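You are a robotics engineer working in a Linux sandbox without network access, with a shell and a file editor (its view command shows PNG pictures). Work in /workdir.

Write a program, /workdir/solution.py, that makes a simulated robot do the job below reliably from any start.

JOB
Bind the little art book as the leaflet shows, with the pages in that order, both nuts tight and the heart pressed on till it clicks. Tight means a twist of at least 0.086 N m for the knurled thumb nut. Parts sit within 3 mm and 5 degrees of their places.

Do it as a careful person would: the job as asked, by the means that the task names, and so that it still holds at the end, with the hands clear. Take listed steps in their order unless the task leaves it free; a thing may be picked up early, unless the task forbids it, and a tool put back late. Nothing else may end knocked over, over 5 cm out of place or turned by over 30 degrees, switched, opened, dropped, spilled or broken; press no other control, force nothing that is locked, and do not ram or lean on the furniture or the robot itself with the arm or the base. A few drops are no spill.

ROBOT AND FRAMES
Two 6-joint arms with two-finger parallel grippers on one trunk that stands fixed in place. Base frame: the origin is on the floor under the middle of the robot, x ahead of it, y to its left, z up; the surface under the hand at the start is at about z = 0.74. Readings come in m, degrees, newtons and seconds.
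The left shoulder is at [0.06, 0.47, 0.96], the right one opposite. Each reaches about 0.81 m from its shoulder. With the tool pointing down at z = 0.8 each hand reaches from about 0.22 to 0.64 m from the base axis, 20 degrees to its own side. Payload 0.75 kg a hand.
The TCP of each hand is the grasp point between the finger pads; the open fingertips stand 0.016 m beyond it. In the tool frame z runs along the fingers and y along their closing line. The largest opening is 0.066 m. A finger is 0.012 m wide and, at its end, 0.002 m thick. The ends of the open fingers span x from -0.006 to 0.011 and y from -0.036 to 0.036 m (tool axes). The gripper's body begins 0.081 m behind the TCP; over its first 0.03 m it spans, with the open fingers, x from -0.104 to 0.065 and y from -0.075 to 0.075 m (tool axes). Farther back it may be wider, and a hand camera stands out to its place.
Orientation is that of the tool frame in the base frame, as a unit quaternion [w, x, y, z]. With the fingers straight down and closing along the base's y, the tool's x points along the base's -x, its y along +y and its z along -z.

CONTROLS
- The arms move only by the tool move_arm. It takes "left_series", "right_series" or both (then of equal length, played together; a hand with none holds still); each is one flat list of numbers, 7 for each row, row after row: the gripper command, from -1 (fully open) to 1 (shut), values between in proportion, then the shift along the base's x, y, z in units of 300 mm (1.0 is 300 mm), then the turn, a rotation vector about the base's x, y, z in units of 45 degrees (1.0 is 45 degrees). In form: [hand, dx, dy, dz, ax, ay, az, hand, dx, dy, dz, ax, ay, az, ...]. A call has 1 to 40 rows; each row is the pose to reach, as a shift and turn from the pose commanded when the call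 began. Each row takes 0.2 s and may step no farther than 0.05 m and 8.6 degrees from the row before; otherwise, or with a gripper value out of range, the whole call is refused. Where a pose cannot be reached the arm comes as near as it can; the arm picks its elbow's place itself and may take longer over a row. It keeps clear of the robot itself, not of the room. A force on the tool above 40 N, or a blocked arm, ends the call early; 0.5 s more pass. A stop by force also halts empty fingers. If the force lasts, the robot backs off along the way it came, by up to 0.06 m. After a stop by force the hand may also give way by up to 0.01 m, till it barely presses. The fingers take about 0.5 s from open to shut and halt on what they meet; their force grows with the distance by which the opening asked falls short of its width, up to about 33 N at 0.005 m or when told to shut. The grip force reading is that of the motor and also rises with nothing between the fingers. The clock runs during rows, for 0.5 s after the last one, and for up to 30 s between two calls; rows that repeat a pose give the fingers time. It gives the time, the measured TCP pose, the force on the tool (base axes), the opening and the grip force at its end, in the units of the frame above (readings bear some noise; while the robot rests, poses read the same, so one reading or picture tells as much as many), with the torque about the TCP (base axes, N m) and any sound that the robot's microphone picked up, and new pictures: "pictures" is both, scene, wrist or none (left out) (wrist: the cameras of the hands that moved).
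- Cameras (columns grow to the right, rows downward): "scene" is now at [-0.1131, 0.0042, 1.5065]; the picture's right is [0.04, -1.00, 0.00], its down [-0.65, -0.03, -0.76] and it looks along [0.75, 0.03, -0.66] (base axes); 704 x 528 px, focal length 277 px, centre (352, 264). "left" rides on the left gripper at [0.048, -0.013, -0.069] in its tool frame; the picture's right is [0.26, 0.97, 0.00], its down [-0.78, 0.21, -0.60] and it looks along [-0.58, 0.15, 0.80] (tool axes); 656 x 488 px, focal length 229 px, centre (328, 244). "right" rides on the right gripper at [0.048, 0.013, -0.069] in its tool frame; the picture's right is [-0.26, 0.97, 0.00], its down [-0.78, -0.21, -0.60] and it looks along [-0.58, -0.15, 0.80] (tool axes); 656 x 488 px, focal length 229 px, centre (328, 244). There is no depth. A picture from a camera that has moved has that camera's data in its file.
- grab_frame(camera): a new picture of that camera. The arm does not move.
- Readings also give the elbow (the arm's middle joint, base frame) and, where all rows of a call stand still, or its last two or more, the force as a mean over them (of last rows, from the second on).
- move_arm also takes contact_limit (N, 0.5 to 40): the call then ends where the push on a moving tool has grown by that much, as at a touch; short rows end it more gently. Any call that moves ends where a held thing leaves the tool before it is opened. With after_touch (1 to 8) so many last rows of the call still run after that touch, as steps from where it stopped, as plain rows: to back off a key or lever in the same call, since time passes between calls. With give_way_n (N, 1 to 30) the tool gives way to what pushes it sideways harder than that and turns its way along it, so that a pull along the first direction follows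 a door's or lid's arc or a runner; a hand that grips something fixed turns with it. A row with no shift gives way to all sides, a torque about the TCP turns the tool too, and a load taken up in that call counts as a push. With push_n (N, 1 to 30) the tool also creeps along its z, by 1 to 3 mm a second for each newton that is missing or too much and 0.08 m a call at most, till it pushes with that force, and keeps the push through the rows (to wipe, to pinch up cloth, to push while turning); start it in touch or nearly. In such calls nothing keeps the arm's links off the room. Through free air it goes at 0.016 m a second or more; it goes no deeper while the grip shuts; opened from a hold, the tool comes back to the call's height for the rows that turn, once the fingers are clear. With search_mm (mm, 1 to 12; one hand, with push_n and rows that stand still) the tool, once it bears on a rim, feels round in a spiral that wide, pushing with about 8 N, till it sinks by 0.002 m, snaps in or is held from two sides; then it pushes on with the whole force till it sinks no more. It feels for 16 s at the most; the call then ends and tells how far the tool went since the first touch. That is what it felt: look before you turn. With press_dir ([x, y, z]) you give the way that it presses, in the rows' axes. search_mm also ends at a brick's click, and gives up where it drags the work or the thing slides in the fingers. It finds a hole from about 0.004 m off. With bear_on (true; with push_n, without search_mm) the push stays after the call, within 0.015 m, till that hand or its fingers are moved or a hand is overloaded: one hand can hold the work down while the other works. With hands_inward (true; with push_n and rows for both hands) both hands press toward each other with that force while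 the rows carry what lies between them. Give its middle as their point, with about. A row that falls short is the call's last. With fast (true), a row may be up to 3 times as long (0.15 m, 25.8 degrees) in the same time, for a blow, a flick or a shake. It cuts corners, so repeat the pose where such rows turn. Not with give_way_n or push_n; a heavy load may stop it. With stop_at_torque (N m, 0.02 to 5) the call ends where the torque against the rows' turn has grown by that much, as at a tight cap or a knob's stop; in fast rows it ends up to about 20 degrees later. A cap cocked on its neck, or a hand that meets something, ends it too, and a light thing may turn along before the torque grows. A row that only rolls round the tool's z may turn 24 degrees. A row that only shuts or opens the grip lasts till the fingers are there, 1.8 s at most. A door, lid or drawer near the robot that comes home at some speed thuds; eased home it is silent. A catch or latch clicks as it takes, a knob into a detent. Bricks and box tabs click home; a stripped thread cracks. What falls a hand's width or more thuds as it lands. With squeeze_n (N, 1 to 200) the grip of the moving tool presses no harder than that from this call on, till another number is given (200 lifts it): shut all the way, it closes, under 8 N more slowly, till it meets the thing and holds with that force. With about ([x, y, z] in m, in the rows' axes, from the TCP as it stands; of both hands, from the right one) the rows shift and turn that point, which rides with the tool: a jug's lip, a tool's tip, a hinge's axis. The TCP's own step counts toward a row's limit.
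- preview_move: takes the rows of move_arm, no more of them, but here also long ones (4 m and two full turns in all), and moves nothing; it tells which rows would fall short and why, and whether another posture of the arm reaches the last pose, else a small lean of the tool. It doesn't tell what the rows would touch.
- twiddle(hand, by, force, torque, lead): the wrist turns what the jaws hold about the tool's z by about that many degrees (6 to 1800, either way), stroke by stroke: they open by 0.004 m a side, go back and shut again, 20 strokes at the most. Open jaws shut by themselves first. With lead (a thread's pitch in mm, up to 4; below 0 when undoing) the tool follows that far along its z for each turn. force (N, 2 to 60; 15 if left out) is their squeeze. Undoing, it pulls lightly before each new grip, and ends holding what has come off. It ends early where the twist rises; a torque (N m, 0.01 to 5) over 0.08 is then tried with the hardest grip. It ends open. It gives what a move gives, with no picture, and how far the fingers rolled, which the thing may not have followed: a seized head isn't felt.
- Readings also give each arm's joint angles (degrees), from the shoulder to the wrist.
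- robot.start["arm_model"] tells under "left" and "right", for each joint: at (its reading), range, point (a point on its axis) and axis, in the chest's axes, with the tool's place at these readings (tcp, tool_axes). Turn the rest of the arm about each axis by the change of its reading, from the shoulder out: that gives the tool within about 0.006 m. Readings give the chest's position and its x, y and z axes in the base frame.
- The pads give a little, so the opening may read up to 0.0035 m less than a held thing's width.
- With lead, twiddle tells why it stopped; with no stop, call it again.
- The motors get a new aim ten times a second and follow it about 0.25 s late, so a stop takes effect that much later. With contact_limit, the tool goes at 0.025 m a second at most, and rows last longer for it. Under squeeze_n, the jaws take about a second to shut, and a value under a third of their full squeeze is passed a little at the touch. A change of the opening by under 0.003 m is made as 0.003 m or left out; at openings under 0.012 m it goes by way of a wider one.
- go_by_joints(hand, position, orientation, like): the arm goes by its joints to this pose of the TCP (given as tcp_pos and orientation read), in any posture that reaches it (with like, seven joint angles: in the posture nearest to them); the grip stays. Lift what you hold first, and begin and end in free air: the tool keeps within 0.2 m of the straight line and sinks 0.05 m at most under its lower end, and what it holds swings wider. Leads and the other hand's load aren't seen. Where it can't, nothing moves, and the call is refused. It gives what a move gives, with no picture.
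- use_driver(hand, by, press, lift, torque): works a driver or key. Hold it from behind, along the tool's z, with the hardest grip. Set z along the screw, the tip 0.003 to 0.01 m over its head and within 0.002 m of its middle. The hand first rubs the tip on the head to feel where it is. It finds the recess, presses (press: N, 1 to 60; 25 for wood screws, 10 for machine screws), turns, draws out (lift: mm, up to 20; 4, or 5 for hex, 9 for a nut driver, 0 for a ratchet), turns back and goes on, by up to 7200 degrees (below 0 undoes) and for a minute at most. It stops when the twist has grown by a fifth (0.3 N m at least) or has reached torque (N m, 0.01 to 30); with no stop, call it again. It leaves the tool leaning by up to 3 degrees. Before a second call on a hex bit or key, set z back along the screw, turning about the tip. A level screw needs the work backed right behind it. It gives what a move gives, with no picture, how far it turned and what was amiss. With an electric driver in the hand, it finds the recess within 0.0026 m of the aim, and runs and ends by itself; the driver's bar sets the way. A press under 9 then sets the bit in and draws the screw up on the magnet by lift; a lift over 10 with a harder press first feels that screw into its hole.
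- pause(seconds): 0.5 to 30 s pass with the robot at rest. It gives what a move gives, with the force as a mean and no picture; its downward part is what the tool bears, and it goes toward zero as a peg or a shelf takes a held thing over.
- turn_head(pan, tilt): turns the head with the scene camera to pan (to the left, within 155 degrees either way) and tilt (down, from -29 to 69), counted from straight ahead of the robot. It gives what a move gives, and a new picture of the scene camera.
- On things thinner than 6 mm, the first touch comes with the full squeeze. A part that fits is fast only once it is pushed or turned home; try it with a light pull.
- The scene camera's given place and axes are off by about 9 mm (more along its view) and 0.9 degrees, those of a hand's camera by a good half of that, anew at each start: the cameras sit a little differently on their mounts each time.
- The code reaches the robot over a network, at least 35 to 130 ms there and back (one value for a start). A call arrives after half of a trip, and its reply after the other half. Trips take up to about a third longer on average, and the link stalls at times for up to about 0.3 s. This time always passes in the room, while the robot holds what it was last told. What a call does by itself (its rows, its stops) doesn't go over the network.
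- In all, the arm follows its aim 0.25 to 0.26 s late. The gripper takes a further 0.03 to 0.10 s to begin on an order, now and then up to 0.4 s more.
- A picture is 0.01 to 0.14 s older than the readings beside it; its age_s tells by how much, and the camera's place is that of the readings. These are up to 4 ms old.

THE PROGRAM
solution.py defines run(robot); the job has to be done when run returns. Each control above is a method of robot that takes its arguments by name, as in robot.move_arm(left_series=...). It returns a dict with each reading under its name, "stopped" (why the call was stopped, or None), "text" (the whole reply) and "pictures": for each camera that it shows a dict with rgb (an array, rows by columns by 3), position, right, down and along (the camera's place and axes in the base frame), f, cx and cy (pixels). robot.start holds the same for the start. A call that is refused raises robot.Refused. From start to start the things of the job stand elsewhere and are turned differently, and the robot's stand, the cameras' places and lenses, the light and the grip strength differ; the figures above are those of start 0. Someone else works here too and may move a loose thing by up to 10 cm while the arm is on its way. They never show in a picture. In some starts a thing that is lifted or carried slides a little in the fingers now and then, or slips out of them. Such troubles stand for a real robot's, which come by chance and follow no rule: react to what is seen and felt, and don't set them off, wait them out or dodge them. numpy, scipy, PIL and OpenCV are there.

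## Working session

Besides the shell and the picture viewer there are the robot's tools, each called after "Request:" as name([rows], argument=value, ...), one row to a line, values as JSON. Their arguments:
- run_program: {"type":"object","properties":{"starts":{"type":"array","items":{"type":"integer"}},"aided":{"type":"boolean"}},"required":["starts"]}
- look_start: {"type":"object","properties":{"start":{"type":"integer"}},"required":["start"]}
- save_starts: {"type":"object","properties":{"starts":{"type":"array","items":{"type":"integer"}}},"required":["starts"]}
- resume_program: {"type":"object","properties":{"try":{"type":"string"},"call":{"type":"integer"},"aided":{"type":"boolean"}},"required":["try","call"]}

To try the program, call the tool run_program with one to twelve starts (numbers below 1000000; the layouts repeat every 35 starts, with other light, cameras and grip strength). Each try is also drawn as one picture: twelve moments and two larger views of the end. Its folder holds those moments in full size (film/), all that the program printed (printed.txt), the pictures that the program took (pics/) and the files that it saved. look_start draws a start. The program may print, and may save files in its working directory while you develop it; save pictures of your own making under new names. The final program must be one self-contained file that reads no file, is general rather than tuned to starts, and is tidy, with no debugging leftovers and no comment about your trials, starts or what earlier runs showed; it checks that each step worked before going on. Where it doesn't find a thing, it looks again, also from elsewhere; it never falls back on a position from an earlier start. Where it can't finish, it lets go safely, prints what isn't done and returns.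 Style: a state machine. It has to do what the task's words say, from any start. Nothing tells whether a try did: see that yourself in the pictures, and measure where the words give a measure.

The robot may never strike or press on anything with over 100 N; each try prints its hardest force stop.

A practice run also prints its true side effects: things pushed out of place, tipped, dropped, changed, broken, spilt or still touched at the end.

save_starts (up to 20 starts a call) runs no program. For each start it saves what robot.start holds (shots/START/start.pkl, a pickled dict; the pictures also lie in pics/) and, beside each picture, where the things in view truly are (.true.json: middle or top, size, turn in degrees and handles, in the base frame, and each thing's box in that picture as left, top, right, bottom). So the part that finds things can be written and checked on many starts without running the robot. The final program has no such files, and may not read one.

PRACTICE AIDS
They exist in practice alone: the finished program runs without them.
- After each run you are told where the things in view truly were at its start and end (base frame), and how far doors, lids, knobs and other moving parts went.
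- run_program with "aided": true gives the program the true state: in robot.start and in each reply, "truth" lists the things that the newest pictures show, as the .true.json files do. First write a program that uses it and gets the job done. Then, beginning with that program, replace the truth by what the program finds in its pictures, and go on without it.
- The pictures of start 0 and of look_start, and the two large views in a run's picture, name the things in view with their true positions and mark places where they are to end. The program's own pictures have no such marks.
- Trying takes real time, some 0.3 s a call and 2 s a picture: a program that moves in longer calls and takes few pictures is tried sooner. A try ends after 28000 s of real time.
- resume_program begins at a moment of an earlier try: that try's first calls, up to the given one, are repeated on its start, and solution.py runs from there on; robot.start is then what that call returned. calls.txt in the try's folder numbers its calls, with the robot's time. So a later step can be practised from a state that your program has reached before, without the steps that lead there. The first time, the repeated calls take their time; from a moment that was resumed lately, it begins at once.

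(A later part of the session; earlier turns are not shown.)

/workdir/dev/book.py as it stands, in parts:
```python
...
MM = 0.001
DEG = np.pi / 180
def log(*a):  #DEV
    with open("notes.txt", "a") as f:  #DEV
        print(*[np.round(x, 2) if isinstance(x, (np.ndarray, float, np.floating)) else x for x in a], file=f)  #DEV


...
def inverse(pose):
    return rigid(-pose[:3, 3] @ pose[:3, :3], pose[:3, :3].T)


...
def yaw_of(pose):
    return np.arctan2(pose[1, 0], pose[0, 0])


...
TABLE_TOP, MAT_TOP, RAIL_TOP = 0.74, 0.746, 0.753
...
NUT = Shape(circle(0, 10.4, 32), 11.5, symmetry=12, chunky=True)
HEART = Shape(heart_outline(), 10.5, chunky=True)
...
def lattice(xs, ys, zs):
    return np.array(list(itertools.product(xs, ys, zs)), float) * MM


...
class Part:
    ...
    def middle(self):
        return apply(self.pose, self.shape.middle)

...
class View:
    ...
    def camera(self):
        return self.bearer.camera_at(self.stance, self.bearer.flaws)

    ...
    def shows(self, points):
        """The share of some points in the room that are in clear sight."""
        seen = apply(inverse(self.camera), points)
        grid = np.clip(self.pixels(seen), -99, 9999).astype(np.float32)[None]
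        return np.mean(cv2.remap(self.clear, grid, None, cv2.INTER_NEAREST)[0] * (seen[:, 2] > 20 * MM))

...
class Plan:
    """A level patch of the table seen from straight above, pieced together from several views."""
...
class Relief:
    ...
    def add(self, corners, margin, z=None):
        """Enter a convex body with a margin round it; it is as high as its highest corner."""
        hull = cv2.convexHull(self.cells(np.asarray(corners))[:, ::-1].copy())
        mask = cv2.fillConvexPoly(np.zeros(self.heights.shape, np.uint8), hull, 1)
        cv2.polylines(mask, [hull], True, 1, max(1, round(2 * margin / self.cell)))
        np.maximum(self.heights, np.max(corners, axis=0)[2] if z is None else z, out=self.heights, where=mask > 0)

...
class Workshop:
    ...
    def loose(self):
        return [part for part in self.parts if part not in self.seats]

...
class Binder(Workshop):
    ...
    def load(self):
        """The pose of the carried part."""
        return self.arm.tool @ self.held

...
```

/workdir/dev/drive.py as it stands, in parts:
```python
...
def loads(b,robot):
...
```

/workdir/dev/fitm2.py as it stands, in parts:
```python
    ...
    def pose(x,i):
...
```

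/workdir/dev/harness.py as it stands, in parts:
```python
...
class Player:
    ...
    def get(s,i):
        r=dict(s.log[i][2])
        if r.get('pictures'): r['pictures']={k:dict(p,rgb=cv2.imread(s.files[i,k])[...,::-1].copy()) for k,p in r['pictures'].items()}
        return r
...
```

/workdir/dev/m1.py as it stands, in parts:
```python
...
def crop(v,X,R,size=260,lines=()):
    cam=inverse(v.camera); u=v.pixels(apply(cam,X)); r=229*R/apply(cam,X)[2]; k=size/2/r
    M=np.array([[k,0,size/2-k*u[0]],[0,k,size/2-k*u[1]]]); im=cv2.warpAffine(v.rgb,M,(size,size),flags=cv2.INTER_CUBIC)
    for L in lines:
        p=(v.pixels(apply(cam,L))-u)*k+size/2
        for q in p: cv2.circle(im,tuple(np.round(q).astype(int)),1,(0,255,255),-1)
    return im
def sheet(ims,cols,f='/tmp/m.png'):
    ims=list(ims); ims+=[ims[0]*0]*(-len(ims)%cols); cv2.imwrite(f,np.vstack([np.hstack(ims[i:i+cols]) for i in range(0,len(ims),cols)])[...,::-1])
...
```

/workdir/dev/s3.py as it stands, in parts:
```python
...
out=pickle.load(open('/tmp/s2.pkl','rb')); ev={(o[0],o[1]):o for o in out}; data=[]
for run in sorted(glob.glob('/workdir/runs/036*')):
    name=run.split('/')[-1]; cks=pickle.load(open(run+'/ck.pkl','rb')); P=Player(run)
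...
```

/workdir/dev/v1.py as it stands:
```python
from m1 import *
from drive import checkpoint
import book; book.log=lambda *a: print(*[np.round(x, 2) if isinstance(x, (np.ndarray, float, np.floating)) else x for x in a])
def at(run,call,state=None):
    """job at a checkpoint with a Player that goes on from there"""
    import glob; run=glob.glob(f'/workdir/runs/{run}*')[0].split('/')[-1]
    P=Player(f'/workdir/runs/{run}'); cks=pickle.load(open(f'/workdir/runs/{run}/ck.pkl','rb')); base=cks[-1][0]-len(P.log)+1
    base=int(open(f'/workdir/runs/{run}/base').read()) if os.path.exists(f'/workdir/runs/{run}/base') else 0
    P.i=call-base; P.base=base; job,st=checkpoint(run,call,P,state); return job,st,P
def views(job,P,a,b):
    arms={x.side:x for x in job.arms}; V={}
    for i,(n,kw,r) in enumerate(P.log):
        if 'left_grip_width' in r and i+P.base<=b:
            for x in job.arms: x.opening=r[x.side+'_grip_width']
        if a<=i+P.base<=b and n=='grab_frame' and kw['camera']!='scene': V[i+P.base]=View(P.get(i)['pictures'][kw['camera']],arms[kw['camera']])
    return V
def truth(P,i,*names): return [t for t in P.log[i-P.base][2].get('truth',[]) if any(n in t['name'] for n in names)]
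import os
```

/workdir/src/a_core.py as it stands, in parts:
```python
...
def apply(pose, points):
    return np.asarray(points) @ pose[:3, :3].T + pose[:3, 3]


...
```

```bash
cd /workdir/dev; grep -n "examine nut" ../runs/038_start10/notes.txt | head -3;  grep -n "examine nut.* \[25[0-9]" ../runs/038_start10/notes.txt | head; sed -n 14,50p ../runs/038_start16/notes.txt | grep -v "  home " | cut -c1-150; cat > /tmp/a.py <<'E'
import sys; sys.path.insert(0,'/workdir/dev')
from v1 import *
ims=[]
job,st,P=at('038_start10',1055,'PLAN'); V=views(job,P,0,1060); X=job.loose[0].middle
L=sorted([v for v in V.values() if v.shows(X[None])],key=lambda v:np.linalg.norm(v.camera[:3,3]-X))
p=job.loose[0].pose
ims+=[crop(v,X,.05,300,[apply(p,NUT.points)]) for v in L[:4]]
cks=pickle.load(open('/workdir/runs/038_start16/ck.pkl','rb')); print([c[:2] for c in cks[:16]])
n=[c[0] for c in cks if c[1]=='PICK'][0]
job,st,P=at('038_start16',n,'PICK'); V=views(job,P,n-8,n+70); p=job.heart.pose; X=job.heart.middle; print(p,job.move.hold, list(V))
ims+=[crop(v,X,.05,300,[apply(p,HEART.points)]) for v in V.values() if v.shows(X[None])][:12]
sheet(ims,4)
E
python3 /tmp/a.py
```

```text
12:   examine nut 6 82 0.46 [3.19] [255.   -44.31 755.18] [-8.67 10.28 -0.78]
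13:   examine nut 6 113 0.59 [2.53] [269.86  81.57 757.43] [2.17 2.83 0.05]
23:   examine nut 2 37 0.58 [3.34] [270.01  81.35 756.42] [-0.34 -1.1  -0.01]
12:   examine nut 6 82 0.46 [3.19] [255.   -44.31 755.18] [-8.67 10.28 -0.78]
lost []
@ 78 LOCATE 117
   examine back cover 2 110 0.81 [3.54 1.91] [541.71 160.1  750.78] [  -0.66   -0.84 -143.59]
  located [ 0.08 -0.39 -0.07] [-0.78 -0.48 -0.11]
@ 84 PLAN 124
site [301.38 134.68 752.  ]
PLAN heart left aside [231.   214.35 756.09] [278.28 238.76 756.5 ] 3.03
@ 84 LOOK 153
   examine heart 2 33 0.53 [2.31] [229.79 213.24 753.86] [-17.63  11.79 120.76]
  seen [ 0.61  0.15 -1.28] [-4.17  4.44 -0.61]
@ 89 PICK 157
    homed left 1.5 [-0.1  -0.49 -0.35] [-0.11 -0.23 -0.02]
  sunk 0.35 [ 0.15  0.22 -0.35]
  gripped 0.0 26.3
SETBACK PICK Setback('the fingers have not closed on the heart') 
@ 99 RECOVER 161
@ 101 SEARCH 162
   examine heart 3 8 0.09 [2.57] [218.53 222.79 752.42] [-10.69  11.25 120.33]
   examine nut 4 76 0.62 [2.61] [352.72 233.61 756.74] [-3.94 -6.4   0.21]
   examine heart 3 39 0.43 [3.15] [208.91 220.69 749.78] [-5.7   4.33 38.89]
  searched 0.12 4 []
@ 113 LOCATE 169
   examine back cover 2 117 0.86 [2.53 1.91] [541.84 159.78 750.72] [  -0.63   -0.78 -143.67]
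  located [ 0.13 -0.33 -0.06] [ 0.02 -0.07 -0.07]
@ 118 PLAN 172
PLAN back cover left direct [530.   175.89 750.95] [321.34 135.9  752.  ] 0.46
@ 118 LOOK 173
   examine back cover 2 109 0.8 [3.5  1.89] [541.54 160.25 749.71] [  -0.66   -0.32 -143.57]
  seen [-0.3   0.47 -1.02] [ 0.3  -0.36  0.1 ]
@ 124 PICK 179
[(78, 'LOCATE'), (84, 'PLAN'), (84, 'LOOK'), (89, 'PICK'), (99, 'RECOVER'), (101, 'SEARCH'), (113, 'LOCATE'), (118, 'PLAN'), (118, 'LOOK'), (124, 'PICK'), (136, 'SET_DOWN'), (145, 'LOCATE'), (151, 'PLAN'), (151, 'LOOK'), (156, 'PICK'), (167, 'THREAD')]
[[-0.5  -0.79 -0.36  0.23]
 [ 0.84 -0.54  0.01  0.21]
 [-0.2  -0.3   0.93  0.75]
 [ 0.    0.    0.    1.  ]] Hold(tool=array([[ 0.54,  0.71,  0.45, -0.02],
       [ 0.54, -0.71,  0.45, -0.01],
       [ 0.64,  0.  , -0.77,  0.01],
       [ 0.  ,  0.  ,  0.  ,  1.  ]]), width=np.float64(0.026535414014402334), opening=np.float64(0.03853541401440233), depth=0.008, cost=3.0, assembles=False) [82, 84, 87, 89, 104, 107, 110, 113, 116, 118, 121, 124, 149, 151, 154, 156]
```

View /tmp/m.png

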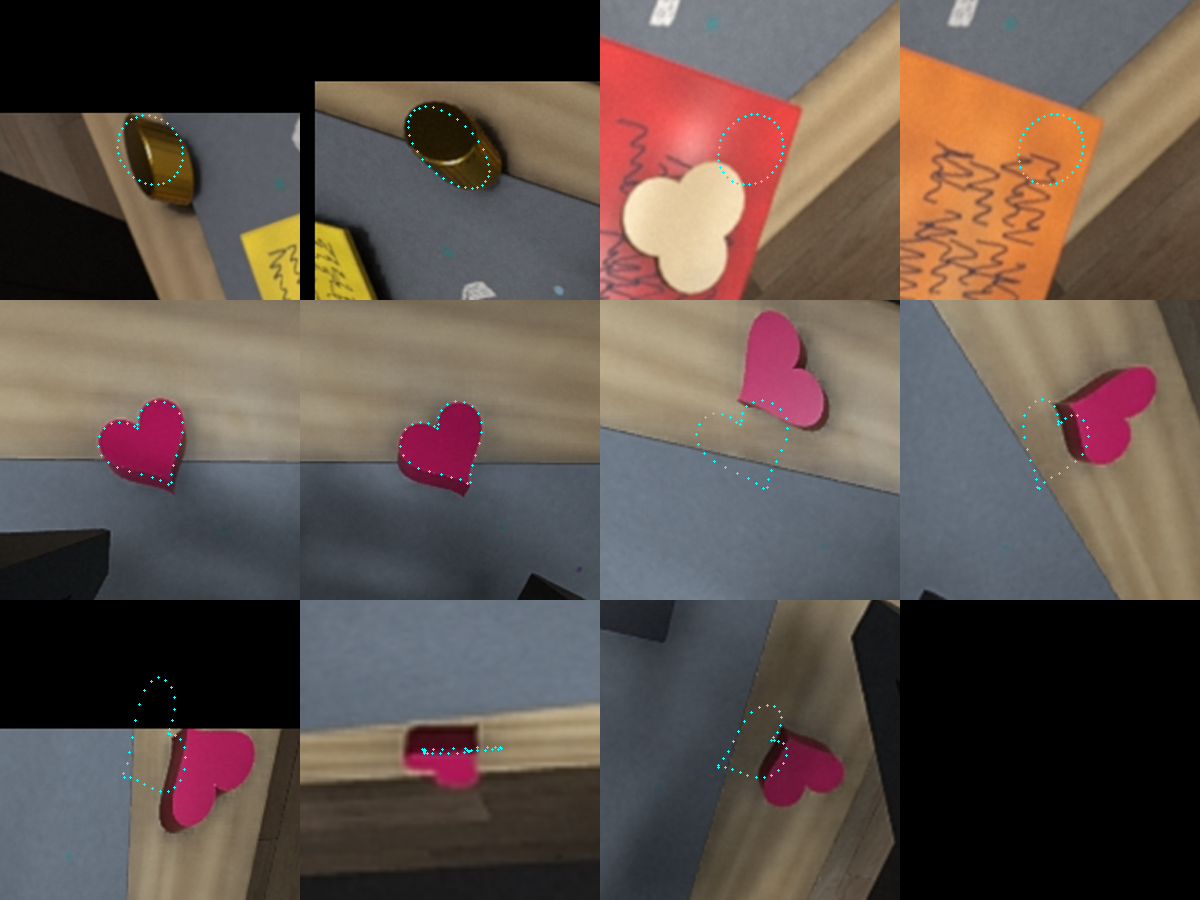

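```bash
cd /workdir/dev; cat p1.py; ls ../shots | wc -l; ls ../shots/10 ../shots/10/pics; cat q8.py | head -30
```

```text
import sys; sys.path.insert(0,'/workdir/dev')
from book import *
import json,glob,pickle,time
class R: pass
def world(s,rng):
    r=R(); r.start=pickle.load(open(f'/workdir/shots/{s}/start.pkl','rb')); w=Binder(r)
    T={}
    for f in glob.glob(f'/workdir/shots/{s}/pics/*.true.json'):
        for t in json.load(open(f))['things']: T[(t['name'],tuple(t['centre']))]=t
    g=lambda n:[t for k,t in T.items() if k[0]==n]
    def P(t,sh,z): return level(*t['centre'][:2],z,t['yaw']*DEG)@shift(*-sh.middle)
    w.back.pose=P(g('back cover')[0],BACK_COVER,.752); w.front.pose=P(g('front cover')[0],FRONT_COVER,.757)
    F=level(*w.front.middle,yaw_of(w.front.pose)+np.pi/2)
    for p,(x,y) in zip(w.pages,((-100,350),(-200,495),(-100,0),(0,495),(-200,0),(-200,350),(-100,495))): p.pose=level(*apply(F,[x*MM,y*MM,0])[:2],.7555,yaw_of(w.front.pose))@shift(*-PAGE.middle)
    for k,p in enumerate(w.spacers): p.pose=level(*apply(F,[(-235+46*k)*MM,-.145,0])[:2],.757,yaw_of(w.front.pose)+np.pi)
    done=[]
    for p in (*w.nuts,w.heart):
        while True:
            c=apply(F,[rng.uniform(-.25,.05),rng.uniform(.07,.28),0])
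            if np.hypot(*(c-w.back.middle)[:2])>.09 and all(np.hypot(*(c-d)[:2])>.05 for d in done): break
        done.append(c); p.pose=level(*c[:2],MAT_TOP+p.shape.thickness,rng.uniform(-3.2,3.2))
    for p in w.parts: p.lost=False
    w.enter_mat(w.pages+w.spacers); return w
def d(m):
    t=m.part.pose@m.hold.tool; lean=-np.degrees(np.arcsin(t[2,0]))
    return f"{m.part.name[:2]}:{m.arm.side[0]}{-lean:.0f}{'(%.0f)'%(1000*m.arm.spare(m.target@m.hold.tool)) if m.way is Way.BIND and m.arm.spare(m.target@m.hold.tool)<.05 else ''}{'' if m.way is Way.BIND else '>' if m.way is Way.SET_DOWN else 'D%.0f/%.0f'%(1000*distance(m.part.pose,m.target),m.hold.opening*1000)}"
if __name__=='__main__':
  import book; book.log=lambda *a:None
  for s in map(int,sys.argv[1:]):
    t=time.time(); w=world(s%100,np.random.default_rng(s)); out=[]
    for k in range(40):
        if w.do_plan() is State.FINISH: break
        m=w.move; out.append(d(m)); p=m.part
        if m.way is not Way.BIND or p is w.back: p.pose=m.target
        elif p.shape in BOARDS: w.place_book(w.back.pose); w.bind(p,w.facing(m.target))
        else: w.bind(p,inverse(w.stack_top)@m.target)
    print(s,(w.back.middle[:2]*1000).round(),' '.join(out),w.complaints,len(w.loose),f'{time.time()-t:.0f}s',flush=True)
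20
../shots/10:
pics
start.pkl

../shots/10/pics:
000_left.json
000_left.png
000_left.true.json
000_right.json
000_right.png
000_right.true.json
000_scene.json
000_scene.png
000_scene.true.json
from v1 import *
import book,sys; book.log=lambda *a:None
def picture(job,f='/tmp/m.png'):
    r=job.relief(); H=r.heights[100:520,200:950]; im=cv2.applyColorMap(np.clip((H-.738)/.03*255,0,255).astype(np.uint8),cv2.COLORMAP_VIRIDIS)
    cv2.imwrite(f,im[::-1,::-1])
if __name__=='__main__':
    job,st,P=at('036_start0',155); picture(job)
    for p in job.parts: print(p.name,p.middle*1000)
    parts,places=job.next_parts()
    for p in parts:
        pl=Planner(job,p); print(len(pl.starts),{a.side for _,a,_ in pl.starts},{a.side for a,_ in pl.ends(places)})
```

```bash
cd /workdir/dev; cat > q10.py <<'E'
from v1 import *
import book,glob; book.log=lambda *a:None
from drive import loads
ims=[]; seen=set()
for d in sorted(glob.glob('/workdir/runs/038*'))+sorted(glob.glob('/workdir/runs/036*')):
    s=d.split('start')[1]
    if s in seen: continue
    seen.add(s); cks=pickle.load(open(d+'/ck.pkl','rb')); P=Player(d); P.base=0
    try: job,st=loads(cks[0][2],P)
    except Exception as e: print(s,e); continue
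    for a in job.arms: a.__dict__.setdefault('bias',np.zeros(3))
    V=list(views(job,P,0,cks[0][0]).values())
    tr=[t for t in P.log[0][2].get('truth',[]) if 'board' in t['name']]
    print(s,'mat',job.mat[:2,3]*1000,round(yaw_of(job.mat)/DEG),job.mat_size*1000,[(p.name[0],p.middle.round(3)[:2]*1000,apply(inverse(job.mat),p.middle)[:2].round(3)*1000,round(np.degrees(np.arccos(p.pose[2,2])))) for p in(*job.nuts,job.heart) if p.pose is not None])
    pl=Plan(V,(.12,-.32),(.8,.62),MAT_TOP,.002); im=np.clip(pl.colours*110,0,255).astype(np.uint8)
    c=apply(job.mat,lattice((-1,1),(-1,1),[0])[[0,1,3,2]]*np.r_[job.mat_size,0]/2/MM)[:,:2]
    cv2.polylines(im,[np.round((c-pl.low)/.002).astype(np.int32)],True,(0,255,255)); im=np.ascontiguousarray(im.transpose(1,0,2)[::-1,::-1]); cv2.putText(im,s,(5,20),0,.7,(255,255,0),2); ims.append(im)
sheet(ims[:12],3)
E
python3 q10.py 2>&1 | sed 's/array//g'
```

```text
0 mat [523.63 101.92] -88 [762.72 304.17] [('n', ([525., 176.]), ([-74.,   3.]), 0), ('n', ([452.,  34.]), ([ 66., -73.]), 0), ('h', ([396.,  69.]), ([  29., -128.]), 0)]
10 mat [424.01  28.88] -92 [761.55 303.74] [('n', ([255., -44.]), ([  78., -167.]), 13), ('n', ([270.,  82.]), ([ -48., -156.]), 4), ('h', ([382.,  71.]), ([-41., -43.]), 0)]
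12 mat [417.97  -9.62] -88 [762.09 303.99] [('n', ([324.,  50.]), ([-63., -92.]), 0), ('n', ([277.,  69.]), ([ -84., -138.]), 0), ('h', ([597., -43.]), ([ 40., 178.]), 18)]
14 mat [446.74  91.02] -90 [761.91 303.92] [('n', ([574., 177.]), ([-86., 127.]), 0), ('n', ([305., 103.]), ([ -12., -142.]), 0), ('h', ([565.,  92.]), ([ -1., 118.]), 0)]
15 mat [383.56 151.73] -93 [761.38 304.36] [('n', ([476., 320.]), ([-173.,   84.]), 0), ('n', ([298., 168.]), ([-12., -86.]), 0), ('h', ([206.,  54.]), ([ 106., -172.]), 19)]
16 mat [399.79 192.12] -87 [761.34 303.46] [('n', ([391., 282.]), ([-90.,  -4.]), 0), ('n', ([353., 233.]), ([-43., -44.]), 0), ('h', ([231., 214.]), ([ -32., -167.]), 26)]
19 mat [439.7  216.37] -90 [762.1  304.17] [('n', ([283., 249.]), ([ -33., -157.]), 1), ('n', ([595., 181.]), ([ 36., 155.]), 5), ('h', ([276., 497.]), ([-281., -164.]), 3)]
3 mat [440.28  41.6 ] -89 [761.3  303.96] [('n', ([514.,  93.]), ([-49.,  75.]), 0), ('n', ([276., 260.]), ([-223., -159.]), 1), ('h', ([ 272., -178.]), ([ 216., -173.]), 19)]
7 mat [383.78 246.36] -92 [761.54 304.37] [('n', ([514., 379.]), ([-136.,  127.]), 10), ('n', ([450., 222.]), ([22., 67.]), 0), ('h', ([352., 160.]), ([ 87., -29.]), 0)]
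9 mat [425.26  41.12] -92 [761.66 303.95] [('n', ([606.,  48.]), ([-13., 180.]), 13), ('n', ([527., -45.]), ([ 83., 104.]), 0), ('h', ([584., 218.]), ([-182.,  154.]), 6)]
1 mat [402.07 113.04] -88 [761.55 289.66] [('n', ([534., 230.]), ([-113.,  136.]), 0), ('n', ([349., 158.]), ([-47., -52.]), 0), ('h', ([403., 191.]), ([-77.,   4.]), 0)]
11 mat [388.73  56.59] -90 [762.1  304.36] [('n', ([521.,  22.]), ([ 33., 132.]), 0), ('n', ([320., 125.]), ([-68., -69.]), 0), ('h', ([560., 282.]), ([-227.,  169.]), 24)]
17 mat [431.75 241.29] -91 [761.14 289.62] [('n', ([577., 236.]), ([  3., 145.]), 4), ('n', ([281., 350.]), ([-107., -152.]), 3), ('h', ([292., 279.]), ([ -36., -140.]), 0)]
4 mat [433.79 289.4 ] -90 [761.92 304.44] [('n', ([593., 263.]), ([ 27., 159.]), 2), ('n', ([499., 456.]), ([-166.,   67.]), 0), ('h', ([541., 388.]), ([-97., 108.]), 0)]
```

View /tmp/m.png

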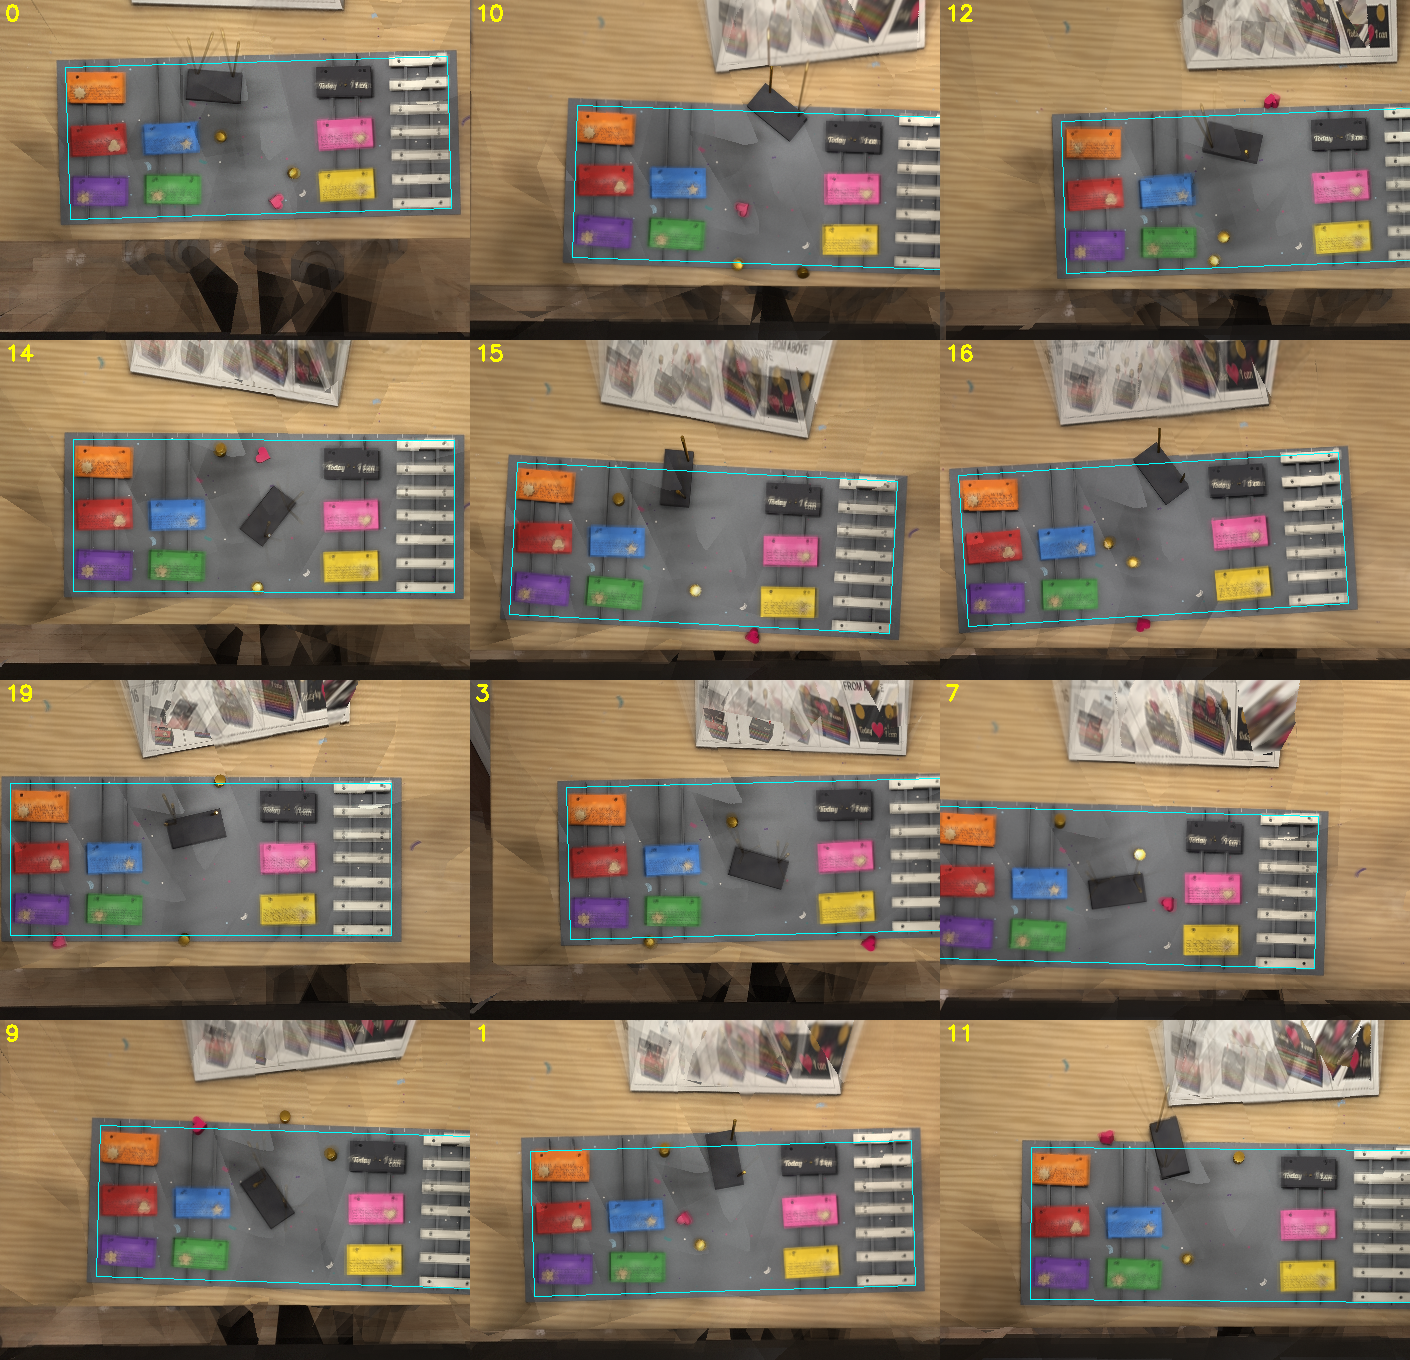

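```bash
cd /workdir; wc -l src/*.py
```

```text
   425 src/a_core.py
   140 src/b_parts.py
   335 src/c_vision.py
    45 src/d_room.py
   315 src/e_work.py
   245 src/f_plan.py
   590 src/g_job.py
  2095 total
```

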